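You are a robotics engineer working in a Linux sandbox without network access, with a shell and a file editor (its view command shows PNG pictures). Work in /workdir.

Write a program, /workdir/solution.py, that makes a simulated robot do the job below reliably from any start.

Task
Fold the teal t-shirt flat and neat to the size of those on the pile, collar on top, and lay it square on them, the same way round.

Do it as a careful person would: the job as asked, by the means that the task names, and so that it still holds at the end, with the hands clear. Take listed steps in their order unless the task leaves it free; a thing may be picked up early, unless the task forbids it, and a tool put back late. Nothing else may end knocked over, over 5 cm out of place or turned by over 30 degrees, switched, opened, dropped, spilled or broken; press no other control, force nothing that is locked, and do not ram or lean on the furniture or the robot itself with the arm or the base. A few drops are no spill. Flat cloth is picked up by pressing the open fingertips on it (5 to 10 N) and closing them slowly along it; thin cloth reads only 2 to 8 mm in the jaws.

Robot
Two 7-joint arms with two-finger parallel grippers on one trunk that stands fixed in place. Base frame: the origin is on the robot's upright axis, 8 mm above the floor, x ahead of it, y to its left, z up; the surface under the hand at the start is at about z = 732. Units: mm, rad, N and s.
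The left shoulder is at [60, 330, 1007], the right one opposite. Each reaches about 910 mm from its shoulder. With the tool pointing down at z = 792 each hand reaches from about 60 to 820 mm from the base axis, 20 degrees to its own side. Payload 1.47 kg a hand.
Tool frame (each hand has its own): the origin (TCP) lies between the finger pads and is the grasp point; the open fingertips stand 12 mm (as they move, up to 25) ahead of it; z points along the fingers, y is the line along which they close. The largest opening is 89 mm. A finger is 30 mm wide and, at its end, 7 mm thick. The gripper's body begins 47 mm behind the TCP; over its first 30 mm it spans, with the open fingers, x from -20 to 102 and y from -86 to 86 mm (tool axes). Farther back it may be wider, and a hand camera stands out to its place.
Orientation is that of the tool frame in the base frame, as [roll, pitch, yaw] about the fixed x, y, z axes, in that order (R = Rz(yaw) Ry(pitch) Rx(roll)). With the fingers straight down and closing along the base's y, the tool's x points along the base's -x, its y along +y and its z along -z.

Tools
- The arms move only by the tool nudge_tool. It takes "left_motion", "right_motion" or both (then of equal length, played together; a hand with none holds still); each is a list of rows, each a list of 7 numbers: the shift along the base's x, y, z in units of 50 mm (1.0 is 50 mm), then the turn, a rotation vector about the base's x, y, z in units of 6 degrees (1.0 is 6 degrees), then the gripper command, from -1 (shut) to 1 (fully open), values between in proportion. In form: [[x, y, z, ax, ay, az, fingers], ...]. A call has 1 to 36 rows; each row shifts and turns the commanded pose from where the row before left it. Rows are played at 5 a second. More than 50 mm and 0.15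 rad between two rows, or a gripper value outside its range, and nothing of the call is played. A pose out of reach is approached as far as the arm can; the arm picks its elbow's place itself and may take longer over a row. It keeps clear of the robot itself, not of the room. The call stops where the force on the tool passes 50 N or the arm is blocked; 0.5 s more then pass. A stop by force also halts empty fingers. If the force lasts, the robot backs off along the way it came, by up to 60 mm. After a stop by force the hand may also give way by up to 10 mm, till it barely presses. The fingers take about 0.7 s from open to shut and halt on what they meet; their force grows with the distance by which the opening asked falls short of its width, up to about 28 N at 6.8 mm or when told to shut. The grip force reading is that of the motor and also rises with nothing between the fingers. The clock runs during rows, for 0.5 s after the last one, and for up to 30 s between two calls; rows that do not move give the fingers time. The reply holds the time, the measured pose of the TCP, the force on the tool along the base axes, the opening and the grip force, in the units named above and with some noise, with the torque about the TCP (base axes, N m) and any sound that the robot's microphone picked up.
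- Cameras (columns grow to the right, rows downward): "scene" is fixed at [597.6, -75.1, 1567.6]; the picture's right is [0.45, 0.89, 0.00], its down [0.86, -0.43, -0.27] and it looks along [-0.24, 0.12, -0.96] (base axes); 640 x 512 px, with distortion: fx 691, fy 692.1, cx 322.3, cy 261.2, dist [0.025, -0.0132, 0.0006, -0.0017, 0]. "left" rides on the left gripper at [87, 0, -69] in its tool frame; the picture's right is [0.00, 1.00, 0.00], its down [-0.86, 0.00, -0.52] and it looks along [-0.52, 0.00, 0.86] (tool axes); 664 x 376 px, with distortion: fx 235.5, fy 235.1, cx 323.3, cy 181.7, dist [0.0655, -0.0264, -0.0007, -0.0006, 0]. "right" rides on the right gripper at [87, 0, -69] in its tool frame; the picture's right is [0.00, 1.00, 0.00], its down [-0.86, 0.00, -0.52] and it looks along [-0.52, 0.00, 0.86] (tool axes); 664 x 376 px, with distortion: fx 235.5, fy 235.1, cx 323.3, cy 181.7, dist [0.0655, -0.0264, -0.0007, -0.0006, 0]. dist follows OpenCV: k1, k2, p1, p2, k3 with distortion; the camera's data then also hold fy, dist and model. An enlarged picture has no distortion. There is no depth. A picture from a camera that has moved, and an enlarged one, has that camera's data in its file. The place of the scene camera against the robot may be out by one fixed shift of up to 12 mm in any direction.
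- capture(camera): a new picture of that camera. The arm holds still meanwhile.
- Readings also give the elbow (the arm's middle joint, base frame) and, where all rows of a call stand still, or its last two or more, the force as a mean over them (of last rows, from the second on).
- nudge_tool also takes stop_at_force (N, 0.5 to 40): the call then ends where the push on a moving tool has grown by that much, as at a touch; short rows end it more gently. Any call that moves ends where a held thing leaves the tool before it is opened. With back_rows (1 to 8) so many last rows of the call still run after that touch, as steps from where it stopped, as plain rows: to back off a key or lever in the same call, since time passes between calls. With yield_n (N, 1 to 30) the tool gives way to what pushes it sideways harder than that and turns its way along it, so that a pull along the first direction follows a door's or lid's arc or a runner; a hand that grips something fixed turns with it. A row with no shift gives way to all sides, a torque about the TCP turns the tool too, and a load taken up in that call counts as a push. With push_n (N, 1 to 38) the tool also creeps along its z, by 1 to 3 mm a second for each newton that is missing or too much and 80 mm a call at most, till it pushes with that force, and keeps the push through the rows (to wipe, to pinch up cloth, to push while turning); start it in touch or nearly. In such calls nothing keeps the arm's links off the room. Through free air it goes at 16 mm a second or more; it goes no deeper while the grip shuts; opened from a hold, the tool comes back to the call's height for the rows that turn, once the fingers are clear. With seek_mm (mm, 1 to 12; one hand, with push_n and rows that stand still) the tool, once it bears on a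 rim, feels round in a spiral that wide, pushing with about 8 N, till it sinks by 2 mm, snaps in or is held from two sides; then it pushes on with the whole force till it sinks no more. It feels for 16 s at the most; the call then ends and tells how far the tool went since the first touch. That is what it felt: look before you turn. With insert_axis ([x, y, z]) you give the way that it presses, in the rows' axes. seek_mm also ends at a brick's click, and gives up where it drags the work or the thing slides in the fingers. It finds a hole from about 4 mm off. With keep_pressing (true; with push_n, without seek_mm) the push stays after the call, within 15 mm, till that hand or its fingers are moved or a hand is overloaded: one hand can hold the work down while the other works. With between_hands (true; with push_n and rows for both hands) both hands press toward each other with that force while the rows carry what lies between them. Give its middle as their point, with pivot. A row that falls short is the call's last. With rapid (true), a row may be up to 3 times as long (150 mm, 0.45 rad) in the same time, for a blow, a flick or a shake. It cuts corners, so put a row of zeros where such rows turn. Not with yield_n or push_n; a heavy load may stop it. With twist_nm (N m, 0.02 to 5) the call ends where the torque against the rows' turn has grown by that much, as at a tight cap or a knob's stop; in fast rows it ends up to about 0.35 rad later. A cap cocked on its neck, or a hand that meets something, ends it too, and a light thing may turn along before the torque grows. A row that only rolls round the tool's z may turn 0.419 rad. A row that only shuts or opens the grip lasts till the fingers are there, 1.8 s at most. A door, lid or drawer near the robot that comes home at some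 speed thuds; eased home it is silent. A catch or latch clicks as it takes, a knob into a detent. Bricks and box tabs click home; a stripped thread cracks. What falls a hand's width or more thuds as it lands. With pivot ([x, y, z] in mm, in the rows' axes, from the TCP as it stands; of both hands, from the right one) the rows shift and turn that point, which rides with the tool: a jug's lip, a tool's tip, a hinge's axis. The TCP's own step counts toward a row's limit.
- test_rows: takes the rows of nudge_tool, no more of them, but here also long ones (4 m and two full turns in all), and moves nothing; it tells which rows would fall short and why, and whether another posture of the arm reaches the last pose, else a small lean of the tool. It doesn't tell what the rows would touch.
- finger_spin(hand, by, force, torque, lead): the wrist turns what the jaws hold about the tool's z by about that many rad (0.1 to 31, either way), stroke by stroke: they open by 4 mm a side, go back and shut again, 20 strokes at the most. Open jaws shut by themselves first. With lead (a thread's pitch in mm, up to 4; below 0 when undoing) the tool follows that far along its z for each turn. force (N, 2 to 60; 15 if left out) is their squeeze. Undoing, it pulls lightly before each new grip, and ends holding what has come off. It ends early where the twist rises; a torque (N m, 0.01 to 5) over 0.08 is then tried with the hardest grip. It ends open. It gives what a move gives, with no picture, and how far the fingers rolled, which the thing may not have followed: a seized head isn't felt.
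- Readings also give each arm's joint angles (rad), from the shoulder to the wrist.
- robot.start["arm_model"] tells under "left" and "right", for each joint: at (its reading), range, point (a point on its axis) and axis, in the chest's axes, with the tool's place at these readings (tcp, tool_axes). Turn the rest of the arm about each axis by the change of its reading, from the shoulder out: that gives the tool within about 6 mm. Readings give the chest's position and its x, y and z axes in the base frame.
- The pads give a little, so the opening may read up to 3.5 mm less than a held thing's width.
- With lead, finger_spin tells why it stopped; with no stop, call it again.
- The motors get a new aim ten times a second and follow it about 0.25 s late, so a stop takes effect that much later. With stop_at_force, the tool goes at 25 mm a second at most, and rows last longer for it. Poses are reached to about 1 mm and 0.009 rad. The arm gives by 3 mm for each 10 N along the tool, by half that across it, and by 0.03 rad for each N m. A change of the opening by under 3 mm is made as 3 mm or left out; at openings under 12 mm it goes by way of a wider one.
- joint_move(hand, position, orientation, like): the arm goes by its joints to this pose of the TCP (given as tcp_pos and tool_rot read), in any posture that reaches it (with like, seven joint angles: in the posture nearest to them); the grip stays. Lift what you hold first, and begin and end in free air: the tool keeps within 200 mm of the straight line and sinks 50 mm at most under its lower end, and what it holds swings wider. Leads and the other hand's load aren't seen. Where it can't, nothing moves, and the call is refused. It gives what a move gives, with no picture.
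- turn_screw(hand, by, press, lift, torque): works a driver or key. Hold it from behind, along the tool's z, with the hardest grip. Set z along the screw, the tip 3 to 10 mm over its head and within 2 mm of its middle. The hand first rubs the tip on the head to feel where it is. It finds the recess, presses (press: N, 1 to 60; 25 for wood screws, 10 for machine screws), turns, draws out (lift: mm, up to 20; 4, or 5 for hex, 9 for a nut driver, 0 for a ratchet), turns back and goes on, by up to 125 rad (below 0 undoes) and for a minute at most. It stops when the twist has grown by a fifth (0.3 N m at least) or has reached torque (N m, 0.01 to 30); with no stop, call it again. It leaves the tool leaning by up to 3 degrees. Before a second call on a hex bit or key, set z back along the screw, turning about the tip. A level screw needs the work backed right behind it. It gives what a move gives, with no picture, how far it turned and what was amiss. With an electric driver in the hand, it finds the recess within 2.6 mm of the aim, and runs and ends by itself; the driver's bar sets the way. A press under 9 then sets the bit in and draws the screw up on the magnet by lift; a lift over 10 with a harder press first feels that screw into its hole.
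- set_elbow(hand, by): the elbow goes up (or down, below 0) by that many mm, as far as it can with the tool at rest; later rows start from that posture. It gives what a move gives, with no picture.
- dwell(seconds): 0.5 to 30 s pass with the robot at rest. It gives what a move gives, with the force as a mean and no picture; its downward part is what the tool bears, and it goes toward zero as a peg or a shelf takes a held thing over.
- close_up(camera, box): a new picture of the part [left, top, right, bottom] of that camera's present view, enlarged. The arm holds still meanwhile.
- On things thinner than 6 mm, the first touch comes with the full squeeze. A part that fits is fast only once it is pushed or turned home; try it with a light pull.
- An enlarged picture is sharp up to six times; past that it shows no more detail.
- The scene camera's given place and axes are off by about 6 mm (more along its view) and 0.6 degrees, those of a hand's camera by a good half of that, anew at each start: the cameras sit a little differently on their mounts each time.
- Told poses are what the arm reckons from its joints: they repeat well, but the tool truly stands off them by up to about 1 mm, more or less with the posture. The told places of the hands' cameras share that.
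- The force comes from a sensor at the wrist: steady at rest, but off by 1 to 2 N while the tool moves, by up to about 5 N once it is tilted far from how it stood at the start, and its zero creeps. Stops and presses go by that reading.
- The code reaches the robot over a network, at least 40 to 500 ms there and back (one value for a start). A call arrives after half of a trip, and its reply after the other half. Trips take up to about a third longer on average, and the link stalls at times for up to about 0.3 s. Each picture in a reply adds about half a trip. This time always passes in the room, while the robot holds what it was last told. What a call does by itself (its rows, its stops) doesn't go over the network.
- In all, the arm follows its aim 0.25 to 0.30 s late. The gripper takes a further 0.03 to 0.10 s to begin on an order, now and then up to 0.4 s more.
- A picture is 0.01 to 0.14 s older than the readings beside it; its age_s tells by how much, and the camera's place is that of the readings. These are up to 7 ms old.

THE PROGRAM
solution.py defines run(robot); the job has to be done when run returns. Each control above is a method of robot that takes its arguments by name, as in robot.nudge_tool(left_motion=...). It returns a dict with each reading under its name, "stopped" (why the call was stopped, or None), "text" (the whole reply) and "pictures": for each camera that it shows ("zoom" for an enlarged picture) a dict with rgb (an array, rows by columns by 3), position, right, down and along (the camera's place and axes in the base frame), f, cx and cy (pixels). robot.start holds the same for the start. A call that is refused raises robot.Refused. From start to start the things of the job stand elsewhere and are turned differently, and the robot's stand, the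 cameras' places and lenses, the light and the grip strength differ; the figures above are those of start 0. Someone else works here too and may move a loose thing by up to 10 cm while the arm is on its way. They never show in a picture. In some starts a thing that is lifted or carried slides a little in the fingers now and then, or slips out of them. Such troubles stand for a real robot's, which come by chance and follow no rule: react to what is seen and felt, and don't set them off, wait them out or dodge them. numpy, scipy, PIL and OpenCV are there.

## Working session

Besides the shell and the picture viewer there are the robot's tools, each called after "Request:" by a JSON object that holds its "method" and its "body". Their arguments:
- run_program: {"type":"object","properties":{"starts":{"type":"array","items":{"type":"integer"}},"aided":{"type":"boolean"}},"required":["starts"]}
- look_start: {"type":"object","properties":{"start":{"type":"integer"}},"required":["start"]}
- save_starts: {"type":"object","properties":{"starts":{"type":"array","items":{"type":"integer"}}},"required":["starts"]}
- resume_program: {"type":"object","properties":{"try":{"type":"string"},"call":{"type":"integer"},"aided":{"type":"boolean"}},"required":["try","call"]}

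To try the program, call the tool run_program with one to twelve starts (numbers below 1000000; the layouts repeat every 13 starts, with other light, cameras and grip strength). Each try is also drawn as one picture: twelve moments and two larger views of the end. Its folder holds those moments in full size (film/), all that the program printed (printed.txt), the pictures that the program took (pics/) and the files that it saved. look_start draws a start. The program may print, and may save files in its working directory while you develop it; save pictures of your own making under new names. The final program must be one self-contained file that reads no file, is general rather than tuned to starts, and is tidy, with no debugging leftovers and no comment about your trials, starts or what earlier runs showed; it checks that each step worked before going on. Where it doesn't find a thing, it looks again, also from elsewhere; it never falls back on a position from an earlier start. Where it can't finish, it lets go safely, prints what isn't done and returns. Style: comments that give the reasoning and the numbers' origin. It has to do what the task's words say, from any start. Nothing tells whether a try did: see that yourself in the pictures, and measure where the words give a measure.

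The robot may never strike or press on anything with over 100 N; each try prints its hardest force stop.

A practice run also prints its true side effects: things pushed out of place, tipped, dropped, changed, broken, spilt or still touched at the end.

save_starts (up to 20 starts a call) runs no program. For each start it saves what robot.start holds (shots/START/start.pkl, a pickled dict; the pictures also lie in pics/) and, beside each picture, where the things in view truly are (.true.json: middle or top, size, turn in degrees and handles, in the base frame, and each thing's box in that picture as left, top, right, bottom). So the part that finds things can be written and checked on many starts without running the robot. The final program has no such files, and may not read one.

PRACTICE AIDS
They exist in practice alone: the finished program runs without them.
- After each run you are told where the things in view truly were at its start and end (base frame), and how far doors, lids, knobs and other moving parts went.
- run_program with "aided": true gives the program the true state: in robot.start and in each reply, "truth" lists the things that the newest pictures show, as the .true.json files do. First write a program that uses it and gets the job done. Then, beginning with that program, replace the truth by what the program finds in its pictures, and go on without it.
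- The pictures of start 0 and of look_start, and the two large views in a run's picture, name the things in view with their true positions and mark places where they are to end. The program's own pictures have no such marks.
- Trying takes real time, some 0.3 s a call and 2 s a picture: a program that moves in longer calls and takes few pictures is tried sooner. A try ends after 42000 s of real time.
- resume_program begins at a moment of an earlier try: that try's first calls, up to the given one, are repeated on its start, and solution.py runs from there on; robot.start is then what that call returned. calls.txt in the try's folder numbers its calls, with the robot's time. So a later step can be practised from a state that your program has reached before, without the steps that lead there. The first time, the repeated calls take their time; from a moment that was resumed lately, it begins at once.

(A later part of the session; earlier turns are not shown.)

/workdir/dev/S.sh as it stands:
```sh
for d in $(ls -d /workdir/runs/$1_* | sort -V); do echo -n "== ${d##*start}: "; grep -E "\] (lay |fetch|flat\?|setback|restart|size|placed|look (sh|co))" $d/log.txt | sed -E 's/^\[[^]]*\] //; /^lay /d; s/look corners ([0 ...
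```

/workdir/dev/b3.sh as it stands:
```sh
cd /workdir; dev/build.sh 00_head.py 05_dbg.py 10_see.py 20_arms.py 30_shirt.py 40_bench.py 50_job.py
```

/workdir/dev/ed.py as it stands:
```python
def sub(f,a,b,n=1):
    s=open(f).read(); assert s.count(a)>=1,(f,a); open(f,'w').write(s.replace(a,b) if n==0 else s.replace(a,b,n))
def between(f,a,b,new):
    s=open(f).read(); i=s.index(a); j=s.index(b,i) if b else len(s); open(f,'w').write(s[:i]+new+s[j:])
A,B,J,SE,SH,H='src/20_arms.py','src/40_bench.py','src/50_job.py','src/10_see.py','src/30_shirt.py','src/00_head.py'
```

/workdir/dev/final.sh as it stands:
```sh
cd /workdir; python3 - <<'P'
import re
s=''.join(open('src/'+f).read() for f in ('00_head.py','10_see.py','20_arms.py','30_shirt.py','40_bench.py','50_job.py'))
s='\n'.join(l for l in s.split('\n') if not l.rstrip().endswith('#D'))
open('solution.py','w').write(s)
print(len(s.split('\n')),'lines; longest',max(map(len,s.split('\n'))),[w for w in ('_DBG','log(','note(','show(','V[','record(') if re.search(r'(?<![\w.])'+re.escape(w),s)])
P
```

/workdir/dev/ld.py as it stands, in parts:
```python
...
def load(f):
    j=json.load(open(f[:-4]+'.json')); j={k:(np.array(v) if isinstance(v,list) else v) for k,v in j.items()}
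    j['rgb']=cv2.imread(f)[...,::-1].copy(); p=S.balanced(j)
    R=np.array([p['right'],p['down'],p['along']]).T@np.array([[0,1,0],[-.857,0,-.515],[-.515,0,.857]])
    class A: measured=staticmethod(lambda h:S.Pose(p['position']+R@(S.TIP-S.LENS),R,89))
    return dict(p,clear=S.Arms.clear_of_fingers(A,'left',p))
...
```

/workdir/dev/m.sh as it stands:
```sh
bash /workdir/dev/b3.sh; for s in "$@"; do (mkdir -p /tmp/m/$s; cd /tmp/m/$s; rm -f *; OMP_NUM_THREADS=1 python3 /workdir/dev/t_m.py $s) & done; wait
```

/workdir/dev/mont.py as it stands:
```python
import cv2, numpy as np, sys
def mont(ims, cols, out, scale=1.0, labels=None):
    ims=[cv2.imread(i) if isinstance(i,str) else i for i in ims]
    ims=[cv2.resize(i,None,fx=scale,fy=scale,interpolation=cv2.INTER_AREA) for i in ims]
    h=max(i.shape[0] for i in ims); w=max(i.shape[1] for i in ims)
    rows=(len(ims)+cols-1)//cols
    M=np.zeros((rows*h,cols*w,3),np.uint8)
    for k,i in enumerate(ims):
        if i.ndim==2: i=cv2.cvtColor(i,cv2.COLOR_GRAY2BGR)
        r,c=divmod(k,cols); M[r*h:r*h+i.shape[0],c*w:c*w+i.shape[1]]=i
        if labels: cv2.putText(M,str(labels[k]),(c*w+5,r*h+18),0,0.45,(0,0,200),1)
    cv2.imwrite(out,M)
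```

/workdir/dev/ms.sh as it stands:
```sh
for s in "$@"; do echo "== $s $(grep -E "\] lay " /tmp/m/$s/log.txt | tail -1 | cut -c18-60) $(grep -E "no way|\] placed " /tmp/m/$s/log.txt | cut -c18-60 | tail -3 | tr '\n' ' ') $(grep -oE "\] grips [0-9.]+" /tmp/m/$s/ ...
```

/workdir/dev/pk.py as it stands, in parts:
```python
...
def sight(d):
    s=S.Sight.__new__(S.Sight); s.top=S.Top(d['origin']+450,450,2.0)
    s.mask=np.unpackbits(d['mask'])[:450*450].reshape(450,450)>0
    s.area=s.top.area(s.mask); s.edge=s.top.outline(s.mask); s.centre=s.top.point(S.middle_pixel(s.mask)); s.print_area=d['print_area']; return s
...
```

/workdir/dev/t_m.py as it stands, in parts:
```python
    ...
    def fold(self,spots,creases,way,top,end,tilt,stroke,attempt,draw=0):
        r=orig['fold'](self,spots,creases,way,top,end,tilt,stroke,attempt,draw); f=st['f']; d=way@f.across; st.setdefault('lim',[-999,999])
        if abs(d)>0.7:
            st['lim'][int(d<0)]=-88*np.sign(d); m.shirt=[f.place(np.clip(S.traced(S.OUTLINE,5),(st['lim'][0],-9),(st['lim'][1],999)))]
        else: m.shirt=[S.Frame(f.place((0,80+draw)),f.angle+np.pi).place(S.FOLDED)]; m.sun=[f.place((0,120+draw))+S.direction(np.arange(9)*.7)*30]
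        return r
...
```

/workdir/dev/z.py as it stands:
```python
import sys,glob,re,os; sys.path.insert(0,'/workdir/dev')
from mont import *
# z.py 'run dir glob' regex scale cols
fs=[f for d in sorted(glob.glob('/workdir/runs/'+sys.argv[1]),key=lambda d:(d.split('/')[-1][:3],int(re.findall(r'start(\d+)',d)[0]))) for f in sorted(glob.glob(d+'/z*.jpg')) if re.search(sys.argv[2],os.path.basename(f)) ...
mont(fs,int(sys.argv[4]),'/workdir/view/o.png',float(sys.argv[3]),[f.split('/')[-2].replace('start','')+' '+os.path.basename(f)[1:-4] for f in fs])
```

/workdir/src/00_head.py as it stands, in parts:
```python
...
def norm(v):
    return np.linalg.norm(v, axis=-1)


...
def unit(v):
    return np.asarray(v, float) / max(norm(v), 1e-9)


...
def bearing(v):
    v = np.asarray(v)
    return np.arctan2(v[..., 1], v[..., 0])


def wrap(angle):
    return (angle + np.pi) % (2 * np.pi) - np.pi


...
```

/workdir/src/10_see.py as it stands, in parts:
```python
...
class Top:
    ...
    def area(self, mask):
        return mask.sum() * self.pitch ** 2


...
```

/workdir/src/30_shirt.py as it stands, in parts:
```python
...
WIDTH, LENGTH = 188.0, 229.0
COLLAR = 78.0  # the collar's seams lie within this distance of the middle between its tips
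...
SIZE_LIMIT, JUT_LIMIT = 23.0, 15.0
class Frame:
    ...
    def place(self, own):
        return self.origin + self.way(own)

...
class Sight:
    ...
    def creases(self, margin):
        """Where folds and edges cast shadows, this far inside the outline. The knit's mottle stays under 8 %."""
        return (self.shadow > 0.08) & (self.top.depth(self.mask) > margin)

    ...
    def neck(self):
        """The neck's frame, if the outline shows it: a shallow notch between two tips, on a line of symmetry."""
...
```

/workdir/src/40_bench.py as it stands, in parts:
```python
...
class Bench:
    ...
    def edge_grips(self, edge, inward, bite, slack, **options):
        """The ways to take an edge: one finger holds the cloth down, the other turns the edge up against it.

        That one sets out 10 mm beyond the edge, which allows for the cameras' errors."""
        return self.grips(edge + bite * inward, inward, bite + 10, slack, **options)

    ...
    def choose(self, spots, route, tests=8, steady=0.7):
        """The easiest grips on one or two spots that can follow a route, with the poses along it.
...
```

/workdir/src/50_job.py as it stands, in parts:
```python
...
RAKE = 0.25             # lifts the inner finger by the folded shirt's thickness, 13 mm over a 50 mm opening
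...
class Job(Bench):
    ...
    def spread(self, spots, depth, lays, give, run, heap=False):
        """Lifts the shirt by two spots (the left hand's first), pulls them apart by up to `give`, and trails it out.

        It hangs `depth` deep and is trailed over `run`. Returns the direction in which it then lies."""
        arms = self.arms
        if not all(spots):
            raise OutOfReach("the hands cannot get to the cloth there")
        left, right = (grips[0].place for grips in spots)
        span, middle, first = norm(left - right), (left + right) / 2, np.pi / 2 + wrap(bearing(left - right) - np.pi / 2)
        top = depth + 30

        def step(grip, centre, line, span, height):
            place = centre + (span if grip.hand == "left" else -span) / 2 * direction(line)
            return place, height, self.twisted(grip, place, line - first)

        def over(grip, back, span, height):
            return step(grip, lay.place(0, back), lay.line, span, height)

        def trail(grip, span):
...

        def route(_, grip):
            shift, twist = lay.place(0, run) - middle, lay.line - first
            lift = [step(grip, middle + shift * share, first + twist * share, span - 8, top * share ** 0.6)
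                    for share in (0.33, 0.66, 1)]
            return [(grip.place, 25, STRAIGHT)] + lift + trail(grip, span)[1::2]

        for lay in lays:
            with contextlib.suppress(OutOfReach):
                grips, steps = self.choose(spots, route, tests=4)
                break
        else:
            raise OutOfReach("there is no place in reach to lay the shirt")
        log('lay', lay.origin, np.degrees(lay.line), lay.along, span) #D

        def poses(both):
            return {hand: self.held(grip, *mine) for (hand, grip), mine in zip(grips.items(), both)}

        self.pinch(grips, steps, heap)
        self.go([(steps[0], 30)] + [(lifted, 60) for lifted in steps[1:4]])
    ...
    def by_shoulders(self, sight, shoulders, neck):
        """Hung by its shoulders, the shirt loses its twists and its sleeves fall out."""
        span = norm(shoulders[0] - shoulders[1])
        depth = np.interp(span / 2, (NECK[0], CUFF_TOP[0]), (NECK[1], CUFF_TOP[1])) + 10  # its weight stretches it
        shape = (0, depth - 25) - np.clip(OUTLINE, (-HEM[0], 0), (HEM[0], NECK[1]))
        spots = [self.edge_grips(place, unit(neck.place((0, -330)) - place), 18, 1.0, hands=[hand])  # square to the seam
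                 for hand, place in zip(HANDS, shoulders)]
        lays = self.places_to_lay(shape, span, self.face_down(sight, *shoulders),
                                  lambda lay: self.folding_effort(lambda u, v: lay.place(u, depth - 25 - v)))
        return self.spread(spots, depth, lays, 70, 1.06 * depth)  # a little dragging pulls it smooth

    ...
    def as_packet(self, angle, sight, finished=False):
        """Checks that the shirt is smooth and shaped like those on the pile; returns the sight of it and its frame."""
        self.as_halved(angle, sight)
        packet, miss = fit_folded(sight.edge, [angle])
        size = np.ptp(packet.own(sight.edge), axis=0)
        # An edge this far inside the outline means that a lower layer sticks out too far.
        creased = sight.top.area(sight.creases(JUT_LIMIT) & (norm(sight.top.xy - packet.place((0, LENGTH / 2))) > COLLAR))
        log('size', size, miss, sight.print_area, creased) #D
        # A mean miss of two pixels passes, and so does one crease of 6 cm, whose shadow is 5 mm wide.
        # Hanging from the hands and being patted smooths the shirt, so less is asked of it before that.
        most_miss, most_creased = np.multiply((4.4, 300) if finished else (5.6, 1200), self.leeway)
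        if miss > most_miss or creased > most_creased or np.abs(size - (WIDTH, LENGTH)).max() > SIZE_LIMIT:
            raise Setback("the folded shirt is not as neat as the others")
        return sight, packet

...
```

```bash
cd /workdir && python3 - <<'P'
import sys; sys.path.insert(0,'dev')
from ed import *
sub(J,'''        span, middle, first = norm(left - right), (left + right) / 2, np.pi / 2 + wrap(bearing(left - right) - np.pi / 2)
        top = depth + 30
''','''        span, middle, top = norm(left - right), (left + right) / 2, depth + 30
        first = np.pi / 2 + wrap(bearing(left - right) - np.pi / 2)
''')
sub(J,'''        spots = [self.edge_grips(place, unit(neck.place((0, -330)) - place), 18, 1.0, hands=[hand])  # square to the seam
''','''        belly = neck.place((0, -330))  # towards here the jaws shut square to the shoulders' seams
        spots = [self.edge_grips(place, unit(belly - place), 18, 1.0, hands=[hand])
''')
sub(J,'''        creased = sight.top.area(sight.creases(JUT_LIMIT) & (norm(sight.top.xy - packet.place((0, LENGTH / 2))) > COLLAR))
''','''        collar = norm(sight.top.xy - packet.place((0, LENGTH / 2))) < COLLAR
        creased = sight.top.area(sight.creases(JUT_LIMIT) & ~collar)
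''')
sub(J,'''            with contextlib.suppress(OutOfReach):
                grips, steps = self.choose([self.edge_grips(edge, -side * packet.across, half - apart / 2, 0.4, rake=RAKE)
                                            for side, edge in zip((1, -1), edges)], route, steady=1.3)
''','''            spots = [self.edge_grips(edge, -side * packet.across, half - apart / 2, 0.4, rake=RAKE)
                     for side, edge in zip((1, -1), edges)]
            with contextlib.suppress(OutOfReach):
                grips, steps = self.choose(spots, route, steady=1.3)
''')
P
bash dev/final.sh; python3 dev/lint.py; cat dev/t_m.py; nproc; time bash dev/m.sh 0 2 8 10 11 23 2>&1 | tail -40; bash dev/ms.sh 0 2 8 10 11 23
```

```text
1700 lines; longest 120 []
import sys; sys.path.insert(0,'/workdir/dev'); from mock import *
J=S.Job; orig={k:getattr(J,k) for k in ('spread','fold','release','slide')}
for n in map(int,sys.argv[1:]):
    m=Mock(n); st=dict(k=0)
    def spread(self,spots,depth,lays,give,heap=False,**k):
        r=orig['spread'](self,spots,depth,lays,give,heap,**k); l=[x for x in lays if x.along is r][0]; st['k']+=1
        if st['k']==1: o=np.minimum(S.OUTLINE,(999,310)); m.shirt=[l.place(o[:,0],310-o[:,1])]
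        elif depth>420: m.shirt=[l.place(*(np.minimum(S.traced(S.OUTLINE,4),(200,999))*(0.93,1)-(0,20)).T)]; st['f']=S.Frame(l.place(0,-20),S.bearing(l.along))
        else: o=S.traced(S.OUTLINE,4); m.shirt=[l.place(o[:,0],depth-15-o[:,1])]; st['f']=S.Frame(l.place(0,depth-15),S.bearing(-l.along))
        return r
    def fold(self,spots,creases,way,top,end,tilt,stroke,attempt,draw=0):
        r=orig['fold'](self,spots,creases,way,top,end,tilt,stroke,attempt,draw); f=st['f']; d=way@f.across; st.setdefault('lim',[-999,999])
        if abs(d)>0.7:
            st['lim'][int(d<0)]=-88*np.sign(d); m.shirt=[f.place(np.clip(S.traced(S.OUTLINE,5),(st['lim'][0],-9),(st['lim'][1],999)))]
        else: m.shirt=[S.Frame(f.place((0,80+draw)),f.angle+np.pi).place(S.FOLDED)]; m.sun=[f.place((0,120+draw))+S.direction(np.arange(9)*.7)*30]
        return r
    def spin(self,sight,goal,tw):
        orig['slide'](self,sight,goal,tw); R=S.turn(S.UP,tw)[:2,:2]; mv=lambda p:self.where+(p-sight.centre)@R.T
        m.shirt=[mv(q) for q in m.shirt]; m.sun=[mv(q) for q in m.sun]; st['f']=S.Frame(mv(st['f'].origin),st['f'].angle+tw)
    def release(self,poses,outs,stroke,opening=26):
        if stroke==0 and S._DBG['name']=='bring':
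            e=list(poses.values())[0].point[:2]; q=S.traced(m.shirt[0],5); d=e-q[np.argmin(S.norm(q-e))]; m.shirt=[q+d+S.unit(d)*20]
        elif stroke==0:
            e=list(poses.values())[0].point[:2]; m.shirt=[S.Frame(e,S.bearing(outs[0])).place([(0,20),(90,-200),(60,-300),(-70,-280),(-90,-150)])]
        if opening>40: m.shirt=m.sun=[]; m.placed=[m.pf.place(S.FOLDED)]
        return orig['release'](self,poses,outs,stroke,opening)
    J.spread,J.fold,J.release,J.slide=spread,fold,release,spin; S.V.update(eval(os.environ.get('V','{}'))); S.log('START',n); S._DBG['name']='heap'; S.run(m)
2
Traceback (most recent call last):
  File "/workdir/dev/t_m.py", line 27, in <module>
    J.spread,J.fold,J.release,J.slide=spread,fold,release,spin; S.V.update(eval(os.environ.get('V','{}'))); S.log('START',n); S._DBG['name']='heap'; S.run(m)
                                                                                                                                                     ~~~~~^^^
  File "/workdir/solution.py", line 1798, in run
    return job.fold_and_stack()
           ~~~~~~~~~~~~~~~~~~^^
  File "/workdir/solution.py", line 1767, in fold_and_stack
    sight, shirt = self.flatten()
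                   ~~~~~~~~~~~~^^
  File "/workdir/solution.py", line 1490, in flatten
    step, trailing = self.open_out(sight, ways[max(failed - 1, 0):])  # after two failures, another way
                     ~~~~~~~~~~~~~^^^^^^^^^^^^^^^^^^^^^^^^^^^^^^^^^^
  File "/workdir/solution.py", line 1455, in open_out
    return step, step(sight, pair if self.hands_for(*pair) == HANDS else pair[::-1], more)
                 ~~~~^^^^^^^^^^^^^^^^^^^^^^^^^^^^^^^^^^^^^^^^^^^^^^^^^^^^^^^^^^^^^^^^^^^^^
  File "/workdir/solution.py", line 1389, in by_corners
    return self.spread(spots, depth, lays, 260, 0.95 * depth, heap=True)
           ~~~~~~~~~~~^^^^^^^^^^^^^^^^^^^^^^^^^^^^^^^^^^^^^^^^^^^^^^^^^^
TypeError: spread() got multiple values for argument 'heap'
Traceback (most recent call last):
  File "/workdir/dev/t_m.py", line 27, in <module>
    J.spread,J.fold,J.release,J.slide=spread,fold,release,spin; S.V.update(eval(os.environ.get('V','{}'))); S.log('START',n); S._DBG['name']='heap'; S.run(m)
                                                                                                                                                     ~~~~~^^^
  File "/workdir/solution.py", line 1798, in run
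    return job.fold_and_stack()
           ~~~~~~~~~~~~~~~~~~^^
  File "/workdir/solution.py", line 1767, in fold_and_stack
    sight, shirt = self.flatten()
                   ~~~~~~~~~~~~^^
  File "/workdir/solution.py", line 1490, in flatten
    step, trailing = self.open_out(sight, ways[max(failed - 1, 0):])  # after two failures, another way
                     ~~~~~~~~~~~~~^^^^^^^^^^^^^^^^^^^^^^^^^^^^^^^^^^
  File "/workdir/solution.py", line 1455, in open_out
    return step, step(sight, pair if self.hands_for(*pair) == HANDS else pair[::-1], more)
                 ~~~~^^^^^^^^^^^^^^^^^^^^^^^^^^^^^^^^^^^^^^^^^^^^^^^^^^^^^^^^^^^^^^^^^^^^^
  File "/workdir/solution.py", line 1389, in by_corners
    return self.spread(spots, depth, lays, 260, 0.95 * depth, heap=True)
           ~~~~~~~~~~~^^^^^^^^^^^^^^^^^^^^^^^^^^^^^^^^^^^^^^^^^^^^^^^^^^
TypeError: spread() got multiple values for argument 'heap'
== 0   
== 2   
== 8   
== 10   
== 11   
== 23   
real	0m5.220s
user	0m8.869s
sys	0m1.176s
```

```bash
cd /workdir && python3 - <<'P'
import sys; sys.path.insert(0,'dev')
from ed import *
T='dev/t_m.py'
sub(T,"lays,give,heap=False,**k):","lays,give,run,heap=False):"); sub(T,"lays,give,heap,**k)","lays,give,run,heap)")
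sub(T,"def fold(self,spots,creases,way,top,end,tilt,stroke,attempt,draw=0):\n","def fold(self,spots,route,way,stroke,attempt):\n        import inspect; draw=inspect.getclosurevars(route).nonlocals.get('draw',0)\n")
sub(T,"(self,spots,creases,way,top,end,tilt,stroke,attempt,draw)","(self,spots,route,way,stroke,attempt)")
P
time bash dev/m.sh 0 2 8 10 11 23 2>&1 | tail -20; bash dev/ms.sh 0 2 8 10 11 23; grep -v -E '\]   [lr] |pile moved|jm ' /tmp/m/0/log.txt | cut -c1-130 | tail -32
```

```text
1808 solution.py
The shirt is not neatly on the pile: only one hand reaches the shirt, and spreading it out takes two
== 0  lay [732, 89] 90.0 [-1.  0.] 295.16 ] placed [-96, -119] [96, 114] 0.95 ] placed [-96, -118] [96, 113] 0.96  0.85 1.55 1.36 1.28 1.01 2.82 0.78 
== 2   
== 8  lay [772, 137] 90.0 [-1.  0.] 294.19  placed [-96, -119] [96, 113] 0.96  placed [-96, -118] [96, 114] 0.96  1.6 2.11 2.17 1.34 1.42 3.76 1.63 
== 10  lay [777, -58] 90.0 [-1.  0.] 295.15  no way [24, 48] 0 0  placed [-96, -119] [96, 113] 0.96 ] placed [-96, -119] [96, 113] 0.96  1.4 1.86 2.04 1.25 1.83 3.66 0.31 
== 11  lay [650, 272] 90.0 [-1.  0.] 294.19  no way [32, 24] 0 0  placed [-96, -119] [96, 113] 0.96  placed [-96, -119] [96, 113] 0.96  1.04 1.41 1.14 0.87 2.22 2.22 0.77 
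== 23  lay [765, -216] 130.0 [-0.77 -0.64] 294.94  no way [24, 24] 0 0  placed [-96, -119] [96, 114] 0.96  placed [-96, -118] [96, 113] 0.96  0.78 2.22 2.83 3.49 1.4 2.14 3.07 0.3 
[   10  84.4 c71] half 188.29 0 [array([ 68., 415.]), array([-68., 418.])]
[   11  84.4 c72] grips 2.82 [('right', 67, 36, 36), ('left', 111, -18, 17)]
[   11  88.4 c73]    ! 
[   11  92.2 c74]    ! 
[   11  96.0 c75]    ! 
[   11  96.0 c79] look half 40928.0 2848.0 True
[   11  98.6 c82]    ! 
[   11 100.2 c83]    ! 
[   11 100.2 c83] spin left [454, 89] [507, 29] 1.0
[   11 108.0 c85]    ! 
[   11 108.6 c86]    ! 
[   12 108.6 c87] pile [464, -245] -11.98 1.16 [182, 218] None
[   12 109.2 c88]    ! 
[   12 109.2 c91] look spun 41120.0 2864.0 True
[   12 109.2 c92] size [188, 229] 0.92 2864.0 0.0
[   12 109.2 c92] packet 228.42 189.0 -0.2
[   14 109.2 c93] grips 0.78 [('right', -11, 0, 14), ('left', -11, 0, 14)]
[   14 112.0 c94]    ! 
[   14 115.6 c95]    ! 
[   14 118.0 c97]    ! 
[   14 120.8 c98]    ! 
[   14 121.8 c99]    ! 
[   14 121.8 c102] look placed 42656.0 3876.0 True
[   14 121.8 c103] placed [-96, -119] [96, 114] 0.95
[   14 121.8 c103] size [192, 233] 0.83 3876.0 0.0
[   14 138.4 c106]    ! 
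[   14 139.2 c107]    ! 
[   14 139.2 c110] look patted 42640.0 3828.0 True
[   14 139.2 c111] placed [-96, -118] [96, 113] 0.96
[   14 140.0 c112]    ! 
[   14 140.8 c115]    ! 
[   14 140.8 c115] size [192, 232] 0.86 3828.0 0.0
real	0m17.524s
user	0m30.816s
sys	0m2.006s
```

```bash
cd /workdir && mkdir -p old/src_v11 && cp src/*.py old/src_v11/ && bash dev/b3.sh
```

```text
1808 solution.py
```

Request:
{"method": "run_program", "body": {"starts": [212,213,214,215,216,217,218,219,220,221,222,223]}}

```text
start 212: the program ran to its end; ended at 235 s after 98 calls; force stops 0; side effects: none; picture: runs/039_start212/film.png
truly, at the start (base frame, mm): teal t-shirt middle [581.0, 59.0, 776.0], its own corners (two of the hem, then the upper outer ends) [[600.0, 58.0, 751.0], [549.0, 102.0, 751.0], [517.0, 129.0, 755.0], [667.0, 10.0, 751.0]], the middle of its top edge [544.0, 168.0, 751.0], 24% lying open; folded orange t-shirt middle [639.0, -298.0, 781.0], turned -101.0 degrees; folded white t-shirt middle [648.0, -296.0, 760.0], turned -104.0 degrees
truly, at the end (base frame, mm): teal t-shirt middle [625.0, -293.0, 802.0], its own corners (two of the hem, then the upper outer ends) [[710.0, -274.0, 794.0], [690.0, -338.0, 800.0], [638.0, -253.0, 801.0], [649.0, -296.0, 801.0]], the middle of its top edge [745.0, -320.0, 793.0], 29% lying open; folded orange t-shirt middle [639.0, -298.0, 781.0], turned -101.0 degrees; folded white t-shirt middle [648.0, -296.0, 760.0], turned -104.0 degrees

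start 213: the program ran to its end; ended at 210 s after 96 calls; force stops 0; side effects: none; picture: runs/039_start213/film.png
truly, at the start (base frame, mm): teal t-shirt middle [573.0, -106.0, 772.0], its own corners (two of the hem, then the upper outer ends) [[589.0, -116.0, 747.0], [568.0, -53.0, 748.0], [554.0, -13.0, 752.0], [622.0, -192.0, 747.0]], the middle of its top edge [597.0, 6.0, 748.0], 24% lying open; folded orange t-shirt middle [534.0, -350.0, 777.0], turned -83.0 degrees; folded white t-shirt middle [545.0, -343.0, 756.0], turned -85.0 degrees
truly, at the end (base frame, mm): teal t-shirt middle [526.0, -350.0, 799.0], its own corners (two of the hem, then the upper outer ends) [[598.0, -306.0, 794.0], [592.0, -353.0, 794.0], [600.0, -348.0, 801.0], [547.0, -379.0, 803.0]], the middle of its top edge [643.0, -327.0, 790.0], 27% lying open; folded orange t-shirt middle [534.0, -350.0, 777.0], turned -83.0 degrees; folded white t-shirt middle [545.0, -343.0, 756.0], turned -85.0 degrees

start 214: the program ran to its end; ended at 213 s after 97 calls; force stops 0; side effects: none; picture: runs/039_start214/film.png
truly, at the start (base frame, mm): teal t-shirt middle [510.0, -10.0, 769.0], its own corners (two of the hem, then the upper outer ends) [[528.0, -15.0, 745.0], [487.0, 38.0, 745.0], [460.0, 71.0, 749.0], [585.0, -74.0, 744.0]], the middle of its top edge [494.0, 104.0, 745.0], 24% lying open; folded orange t-shirt middle [471.0, -217.0, 775.0], turned -106.0 degrees; folded white t-shirt middle [480.0, -214.0, 754.0], turned -108.0 degrees
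truly, at the end (base frame, mm): teal t-shirt middle [459.0, -211.0, 795.0], its own corners (two of the hem, then the upper outer ends) [[555.0, -196.0, 795.0], [526.0, -275.0, 794.0], [479.0, -174.0, 794.0], [452.0, -250.0, 795.0]], the middle of its top edge [570.0, -239.0, 787.0], 29% lying open; folded orange t-shirt middle [471.0, -217.0, 775.0], turned -106.0 degrees; folded white t-shirt middle [480.0, -214.0, 754.0], turned -108.0 degrees

start 215: the program ran to its end; ended at 217 s after 98 calls; force stops 0; side effects: none; picture: runs/039_start215/film.png
truly, at the start (base frame, mm): teal t-shirt middle [517.0, -64.0, 759.0], its own corners (two of the hem, then the upper outer ends) [[534.0, -74.0, 734.0], [510.0, -11.0, 734.0], [495.0, 28.0, 738.0], [570.0, -148.0, 734.0]], the middle of its top edge [537.0, 49.0, 734.0], 24% lying open; folded orange t-shirt middle [613.0, -346.0, 764.0], turned -68.0 degrees; folded white t-shirt middle [621.0, -339.0, 743.0], turned -70.0 degrees
truly, at the end (base frame, mm): teal t-shirt middle [601.0, -346.0, 785.0], its own corners (two of the hem, then the upper outer ends) [[655.0, -287.0, 783.0], [681.0, -344.0, 783.0], [622.0, -403.0, 784.0], [606.0, -352.0, 787.0]], the middle of its top edge [708.0, -299.0, 776.0], 29% lying open; folded orange t-shirt middle [613.0, -346.0, 764.0], turned -68.0 degrees; folded white t-shirt middle [621.0, -339.0, 743.0], turned -70.0 degrees

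start 216: the program ran to its end; ended at 230 s after 99 calls; force stops 0; side effects: none; picture: runs/039_start216/film.png
truly, at the start (base frame, mm): teal t-shirt middle [640.0, 20.0, 763.0], its own corners (two of the hem, then the upper outer ends) [[655.0, 9.0, 739.0], [638.0, 73.0, 739.0], [626.0, 114.0, 743.0], [684.0, -69.0, 739.0]], the middle of its top edge [670.0, 131.0, 739.0], 24% lying open; folded orange t-shirt middle [712.0, -269.0, 769.0], turned -72.0 degrees; folded white t-shirt middle [721.0, -257.0, 748.0], turned -75.0 degrees
truly, at the end (base frame, mm): teal t-shirt middle [703.0, -274.0, 790.0], its own corners (two of the hem, then the upper outer ends) [[781.0, -214.0, 784.0], [779.0, -294.0, 788.0], [705.0, -225.0, 788.0], [726.0, -294.0, 789.0]], the middle of its top edge [818.0, -245.0, 781.0], 28% lying open; folded orange t-shirt middle [712.0, -269.0, 769.0], turned -72.0 degrees; folded white t-shirt middle [721.0, -257.0, 748.0], turned -75.0 degrees

start 217: the program ran to its end; ended at 218 s after 98 calls; force stops 0; side effects: none; picture: runs/039_start217/film.png
truly, at the start (base frame, mm): teal t-shirt middle [686.0, 15.0, 764.0], its own corners (two of the hem, then the upper outer ends) [[705.0, 13.0, 739.0], [657.0, 60.0, 739.0], [627.0, 89.0, 743.0], [769.0, -39.0, 739.0]], the middle of its top edge [656.0, 126.0, 740.0], 24% lying open; folded orange t-shirt middle [641.0, -381.0, 769.0], turned -70.0 degrees; folded white t-shirt middle [649.0, -373.0, 748.0], turned -73.0 degrees
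truly, at the end (base frame, mm): teal t-shirt middle [627.0, -389.0, 790.0], its own corners (two of the hem, then the upper outer ends) [[682.0, -351.0, 783.0], [701.0, -397.0, 787.0], [629.0, -349.0, 791.0], [658.0, -414.0, 792.0]], the middle of its top edge [752.0, -350.0, 781.0], 30% lying open; folded orange t-shirt middle [641.0, -381.0, 769.0], turned -70.0 degrees; folded white t-shirt middle [649.0, -373.0, 748.0], turned -73.0 degrees

start 218: the program ran to its end; ended at 214 s after 98 calls; force stops 0; side effects: none; picture: runs/039_start218/film.png
truly, at the start (base frame, mm): teal t-shirt middle [637.0, 134.0, 763.0], its own corners (two of the hem, then the upper outer ends) [[653.0, 123.0, 739.0], [633.0, 187.0, 739.0], [620.0, 228.0, 743.0], [684.0, 47.0, 738.0]], the middle of its top edge [664.0, 246.0, 739.0], 24% lying open; folded orange t-shirt middle [620.0, -171.0, 769.0], turned -97.0 degrees; folded white t-shirt middle [631.0, -169.0, 747.0], turned -100.0 degrees
truly, at the end (base frame, mm): teal t-shirt middle [605.0, -171.0, 790.0], its own corners (two of the hem, then the upper outer ends) [[678.0, -131.0, 789.0], [663.0, -251.0, 785.0], [636.0, -125.0, 789.0], [620.0, -203.0, 787.0]], the middle of its top edge [726.0, -192.0, 781.0], 29% lying open; folded orange t-shirt middle [620.0, -171.0, 769.0], turned -97.0 degrees; folded white t-shirt middle [631.0, -169.0, 747.0], turned -100.0 degrees

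start 219: the program ran to its end; ended at 228 s after 98 calls; force stops 0; side effects: none; picture: runs/039_start219/film.png
truly, at the start (base frame, mm): teal t-shirt middle [516.0, 141.0, 765.0], its own corners (two of the hem, then the upper outer ends) [[535.0, 140.0, 740.0], [486.0, 186.0, 741.0], [455.0, 214.0, 745.0], [599.0, 89.0, 740.0]], the middle of its top edge [484.0, 252.0, 741.0], 24% lying open; folded orange t-shirt middle [533.0, -142.0, 770.0], turned -79.0 degrees; folded white t-shirt middle [544.0, -131.0, 749.0], turned -81.0 degrees
truly, at the end (base frame, mm): teal t-shirt middle [526.0, -148.0, 792.0], its own corners (two of the hem, then the upper outer ends) [[614.0, -91.0, 792.0], [617.0, -191.0, 794.0], [506.0, -139.0, 786.0], [549.0, -175.0, 790.0]], the middle of its top edge [644.0, -129.0, 782.0], 28% lying open; folded orange t-shirt middle [533.0, -142.0, 770.0], turned -79.0 degrees; folded white t-shirt middle [544.0, -131.0, 749.0], turned -81.0 degrees

start 220: the program ran to its end; ended at 456 s after 178 calls; force stops 0; side effects: none; picture: runs/039_start220/film.png
truly, at the start (base frame, mm): teal t-shirt middle [543.0, 49.0, 775.0], its own corners (two of the hem, then the upper outer ends) [[555.0, 35.0, 750.0], [551.0, 102.0, 751.0], [547.0, 144.0, 755.0], [569.0, -46.0, 750.0]], the middle of its top edge [594.0, 152.0, 751.0], 24% lying open; folded orange t-shirt middle [557.0, -342.0, 780.0], turned -83.0 degrees; folded white t-shirt middle [569.0, -331.0, 759.0], turned -85.0 degrees
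truly, at the end (base frame, mm): teal t-shirt middle [548.0, -346.0, 802.0], its own corners (two of the hem, then the upper outer ends) [[623.0, -303.0, 799.0], [628.0, -367.0, 797.0], [560.0, -307.0, 800.0], [558.0, -377.0, 806.0]], the middle of its top edge [668.0, -333.0, 792.0], 28% lying open; folded orange t-shirt middle [557.0, -342.0, 780.0], turned -83.0 degrees; folded white t-shirt middle [569.0, -331.0, 759.0], turned -85.0 degrees

start 221: the program ran to its end; ended at 294 s after 111 calls; force stops 0; side effects: none; picture: runs/039_start221/film.png
truly, at the start (base frame, mm): teal t-shirt middle [408.0, -256.0, 774.0], its own corners (two of the hem, then the upper outer ends) [[420.0, -271.0, 750.0], [419.0, -204.0, 750.0], [418.0, -162.0, 754.0], [429.0, -353.0, 749.0]], the middle of its top edge [464.0, -156.0, 750.0], 24% lying open; folded orange t-shirt middle [330.0, -532.0, 780.0], turned -102.0 degrees; folded white t-shirt middle [339.0, -535.0, 758.0], turned -104.0 degrees
truly, at the end (base frame, mm): teal t-shirt middle [311.0, -533.0, 801.0], its own corners (two of the hem, then the upper outer ends) [[422.0, -518.0, 800.0], [399.0, -584.0, 798.0], [279.0, -516.0, 795.0], [296.0, -573.0, 802.0]], the middle of its top edge [430.0, -557.0, 792.0], 27% lying open; folded orange t-shirt middle [330.0, -532.0, 780.0], turned -102.0 degrees; folded white t-shirt middle [339.0, -535.0, 758.0], turned -104.0 degrees

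start 222: the program ran to its end; ended at 314 s after 141 calls; force stops 0; side effects: none; picture: runs/039_start222/film.png
truly, at the start (base frame, mm): teal t-shirt middle [583.0, -67.0, 763.0], its own corners (two of the hem, then the upper outer ends) [[602.0, -67.0, 738.0], [549.0, -26.0, 738.0], [516.0, 0.0, 742.0], [671.0, -112.0, 738.0]], the middle of its top edge [541.0, 40.0, 738.0], 24% lying open; folded orange t-shirt middle [546.0, -301.0, 768.0], turned -60.0 degrees; folded white t-shirt middle [552.0, -295.0, 747.0], turned -62.0 degrees
truly, at the end (base frame, mm): teal t-shirt middle [531.0, -307.0, 790.0], its own corners (two of the hem, then the upper outer ends) [[580.0, -235.0, 784.0], [606.0, -301.0, 786.0], [528.0, -295.0, 784.0], [567.0, -329.0, 788.0]], the middle of its top edge [631.0, -242.0, 780.0], 29% lying open; folded orange t-shirt middle [545.0, -300.0, 768.0], turned -59.0 degrees; folded white t-shirt middle [552.0, -295.0, 747.0], turned -62.0 degrees

start 223: the program ran to its end; ended at 1 s after 1 calls; force stops 0; side effects: none; picture: runs/039_start223/film.png
truly, at the start (base frame, mm): teal t-shirt middle [324.0, -821.0, 758.0], its own corners (two of the hem, then the upper outer ends) [[324.0, -840.0, 734.0], [365.0, -787.0, 734.0], [390.0, -753.0, 738.0], [281.0, -910.0, 734.0]], the middle of its top edge [430.0, -777.0, 734.0], 24% lying open
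truly, at the end (base frame, mm): teal t-shirt middle [324.0, -821.0, 758.0], its own corners (two of the hem, then the upper outer ends) [[324.0, -840.0, 734.0], [365.0, -787.0, 734.0], [390.0, -753.0, 738.0], [281.0, -910.0, 734.0]], the middle of its top edge [430.0, -777.0, 734.0], 24% lying open
The shirt is not neatly on the pile: only one hand reaches the shirt, and spreading it out takes two
```

```bash
cd /workdir; bash dev/S.sh 039 700; python3 dev/z.py '039_*' 'patted|xside' 0.5 6
```

```text
== 212: C98 C137 S (2.61,27) [189,233] 0.0 placed [-101,-118] [97,117] 0.87 [192,232] 0.0 placed [-100,-120] [95,119] 0.89 [190,236] 0.0 
== 213: C103 C132 S (2.43,13) [177,226] 28 placed [-92,-114] [92,119] 0.89 [184,233] 184 placed [-93,-116] [90,119] 0.91 [182,235] 44 
== 214: C101 C139 S (3.3,10) [202,219] 0.0 placed [-106,-113] [98,115] 0.88 [204,228] 0.0 placed [-103,-116] [98,116] 0.9 [201,232] 0.0 
== 215: C93 C122 S (2.68,15) [189,228] 0.0 placed [-108,-114] [91,117] 0.9 [199,232] 0.0 placed [-106,-118] [90,120] 0.91 [196,238] 0.0 
== 216: C105 C135 S (2.78,88) [197,225] 64 placed [-92,-110] [99,116] 0.91 [187,225] 12 placed [-91,-113] [98,118] 0.92 [188,230] 0.0 
== 217: C89 C126 S (2.1,23) [193,234] 4.0 placed [-94,-115] [102,115] 0.9 [196,231] 44 placed [-94,-118] [100,119] 0.92 [194,237] 12 
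== 218: C99 C139 S (1.52,50) [195,229] 560 placed [-97,-120] [98,118] 0.89 [193,239] 264 placed [-97,-122] [99,118] 0.9 [194,241] 28 
== 219: C95 C136 S (2.28,33) [187,214] 60 placed [-96,-108] [105,121] 0.9 [199,227] 80 placed [-98,-110] [105,121] 0.9 [203,229] 0.0 
== 220: C105 C132 S (1.96,28) !a side is not folded a restart a side is not folded as it sh C62 C110 S (6.74,88) S (7.88,41) C135 S (1.76,19) [187,227] 56 placed [-93,-112] [95,118] 0.9 [188,230] 0.0 placed [-91,-116] [95,118] 0.91 [186,234] 0.0 
== 221: C90 C119 C140 S (2.32,0.0) [191,216] 44 placed [-92,-113] [99,110] 0.9 [191,223] 72 placed [-91,-116] [99,110] 0.92 [189,225] 0.0 
== 222: C103 C140 S (3.76,15) S (4.55,24) C143 S (4.87,16) S (3.51,16) [196,231] 20 placed [-110,-116] [88,121] 0.89 [197,236] 0.0 !shirt does not lie squ [197,236] 0.0 placed [-101,-117] [97,114] 0.9 [196,231] 0.0 placed [-101,-120] [96,118] 0.9 [194,237] 0.0 
== 223: 
```

View /workdir/view/o.png

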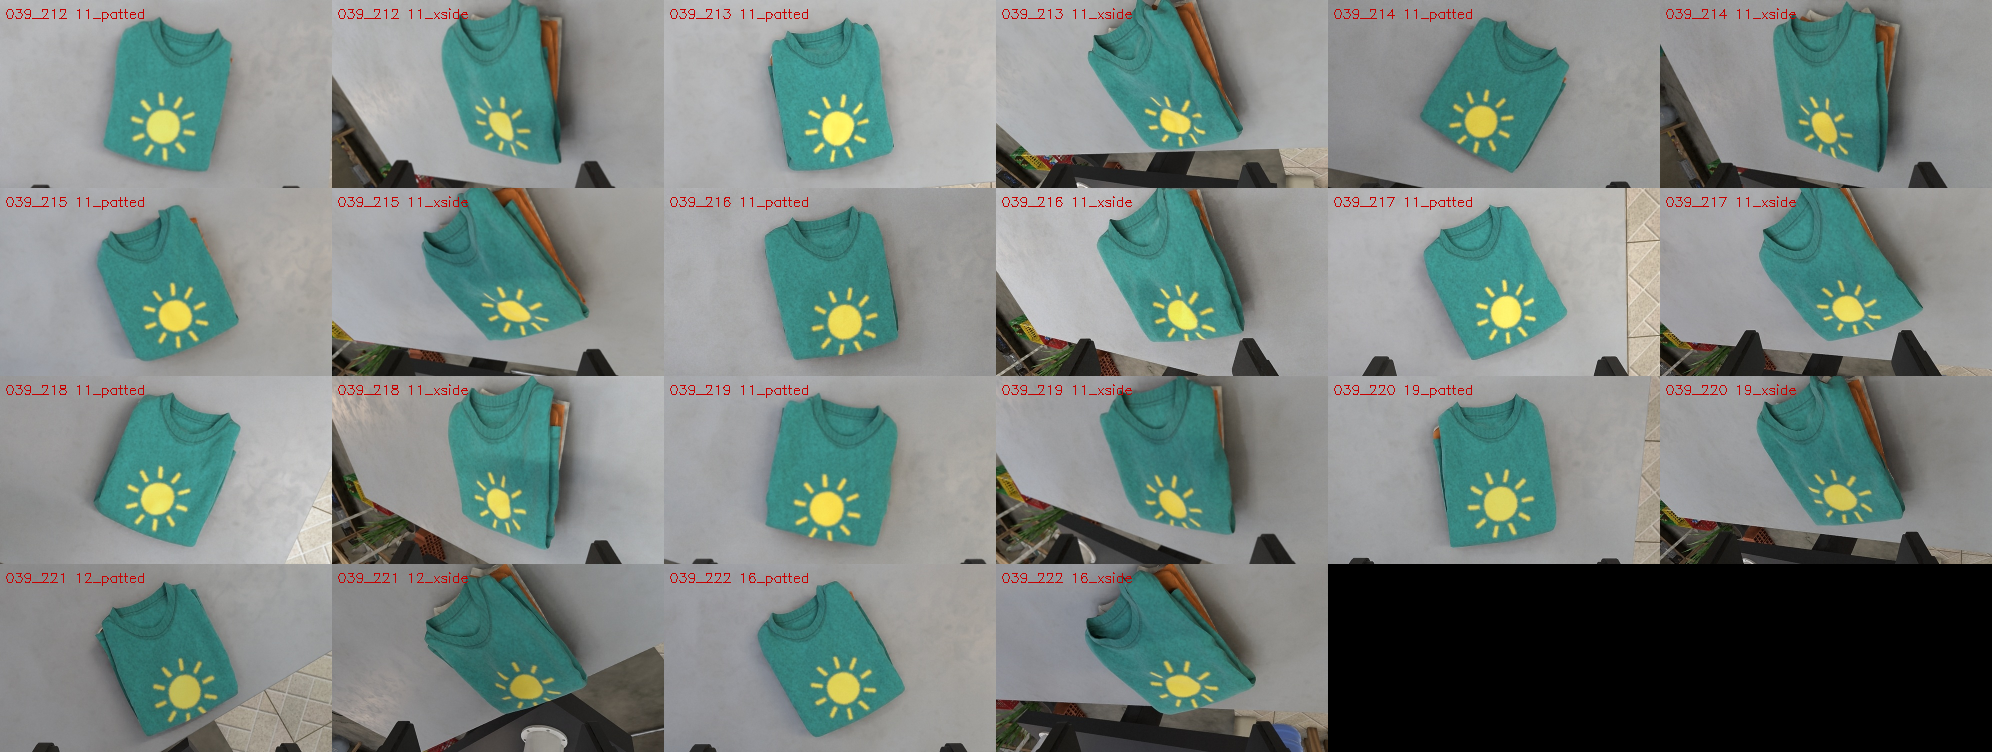

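Request:
{"method": "save_starts", "body": {"starts": [114,127,140,153,166,179,192,112,125,138,151,113,126,119,132,145,158,171,184,197]}}

```text
shots/114: start.pkl, pics/000_scene.true.json, pics/000_right.true.json, pics/000_left.true.json
shots/127: start.pkl, pics/000_scene.true.json, pics/000_right.true.json, pics/000_left.true.json
shots/140: start.pkl, pics/000_scene.true.json, pics/000_right.true.json, pics/000_left.true.json
shots/153: start.pkl, pics/000_scene.true.json, pics/000_right.true.json, pics/000_left.true.json
shots/166: start.pkl, pics/000_scene.true.json, pics/000_right.true.json, pics/000_left.true.json
shots/179: start.pkl, pics/000_scene.true.json, pics/000_right.true.json, pics/000_left.true.json
shots/192: start.pkl, pics/000_scene.true.json, pics/000_right.true.json, pics/000_left.true.json
shots/112: start.pkl, pics/000_scene.true.json, pics/000_right.true.json, pics/000_left.true.json
shots/125: start.pkl, pics/000_scene.true.json, pics/000_right.true.json, pics/000_left.true.json
shots/138: start.pkl, pics/000_scene.true.json, pics/000_right.true.json, pics/000_left.true.json
shots/151: start.pkl, pics/000_scene.true.json, pics/000_right.true.json, pics/000_left.true.json
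shots/113: start.pkl, pics/000_scene.true.json, pics/000_right.true.json, pics/000_left.true.json
shots/126: start.pkl, pics/000_scene.true.json, pics/000_right.true.json, pics/000_left.true.json
shots/119: start.pkl, pics/000_scene.true.json, pics/000_right.true.json, pics/000_left.true.json
shots/132: start.pkl, pics/000_scene.true.json, pics/000_right.true.json, pics/000_left.true.json
shots/145: start.pkl, pics/000_scene.true.json, pics/000_right.true.json, pics/000_left.true.json
shots/158: start.pkl, pics/000_scene.true.json, pics/000_right.true.json, pics/000_left.true.json
shots/171: start.pkl, pics/000_scene.true.json, pics/000_right.true.json, pics/000_left.true.json
shots/184: start.pkl, pics/000_scene.true.json, pics/000_right.true.json, pics/000_left.true.json
shots/197: start.pkl, pics/000_scene.true.json, pics/000_right.true.json, pics/000_left.true.json
```

```bash
cd /workdir && cat > dev/where.py <<'P'
import glob,json,numpy as np,sys
for n in sys.argv[1:]:
    T={}
    for f in glob.glob(f'/workdir/shots/{n}/pics/*.true.json'):
        for t in json.load(open(f))['things']: T[t['name']]=t
    print(n,int(n)%13,*[[int(v) for v in t['centre'][:2]] for k,t in T.items() if 'white' not in k])
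P
python3 dev/where.py 114 127 140 153 166 179 192 112 125 138 151 113 126 119 132 145 158 171 184 197; grep -E '\] (look|grips|side |widths|lay |restart|setback)' runs/039_start220/log.txt | cut -c1-130 | sed -n 10,24p;  python3 dev/z.py '039_start22[02]' 'shoulders|side[-1]|placed' 0.5 6
```

```text
114 10 [637, 134] [620, -171]
127 10 [677, -442] [450, -646]
140 10 [677, -442] [450, -646]
153 10 [645, -219] [629, -524]
166 10 [677, -442] [450, -646]
179 10 [637, 134] [621, -171]
192 10 [677, -442] [450, -646]
112 8 [640, 20] [712, -269]
125 8 [640, 20] [712, -269]
138 8 [640, 20] [712, -269]
151 8 [640, 20] [712, -269]
113 9 [586, 18] [541, -379]
126 9 [686, 15] [641, -381]
119 2 [606, -69] [506, -448]
132 2 [324, -821]
145 2 [324, -821]
158 2 [606, -69] [506, -448]
171 2 [324, -821]
184 2 [606, -69] [506, -448]
197 2 [606, -69] [506, -448]
[ 1024 114.6 c45] look shoulders 142448.0 0.0 True
[ 1025 114.6 c46] side [228, 299]
[ 1025 114.6 c46] side [156, 45]
[ 1026 114.6 c47] grips 1.37 [('right', -3, 0, 28), ('left', -3, 0, 28)]
[ 1203 140.2 c56] look side1 98840.0 0.0 True
[ 1204 140.2 c57] widths 6.48 434.08 [[47, 63, 75, 78, 78], [154, 155, 156, 235, 157]]
[ 1204 140.2 c57] setback a side is not folded as it should be
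[ 1204 140.2 c57] widths 3.28 432.12 [[49, 61, 71, 74, 72], [153, 155, 159, 242, 156]]
[ 1204 140.2 c57] restart a side is not folded as it should be
[ 1211 148.9 c63] look restart 99468.0 0.0 True
[ 1213 148.9 c65] grips 1.53 [('left', -52, 0, 3), ('right', -12, 41, 43)]
[ 1213 148.9 c65] lay [751, 27] 90.0 [-1.  0.] 431.29
[ 1556 182.1 c74] look corners 62624.0 0.0 True
[ 1558 182.1 c76] grips 1.61 [('left', -102, 0, 0), ('right', -19, 6, 6)]
[ 1558 182.1 c76] lay [421, 57] 90.0 [1. 0.] 345.07
```

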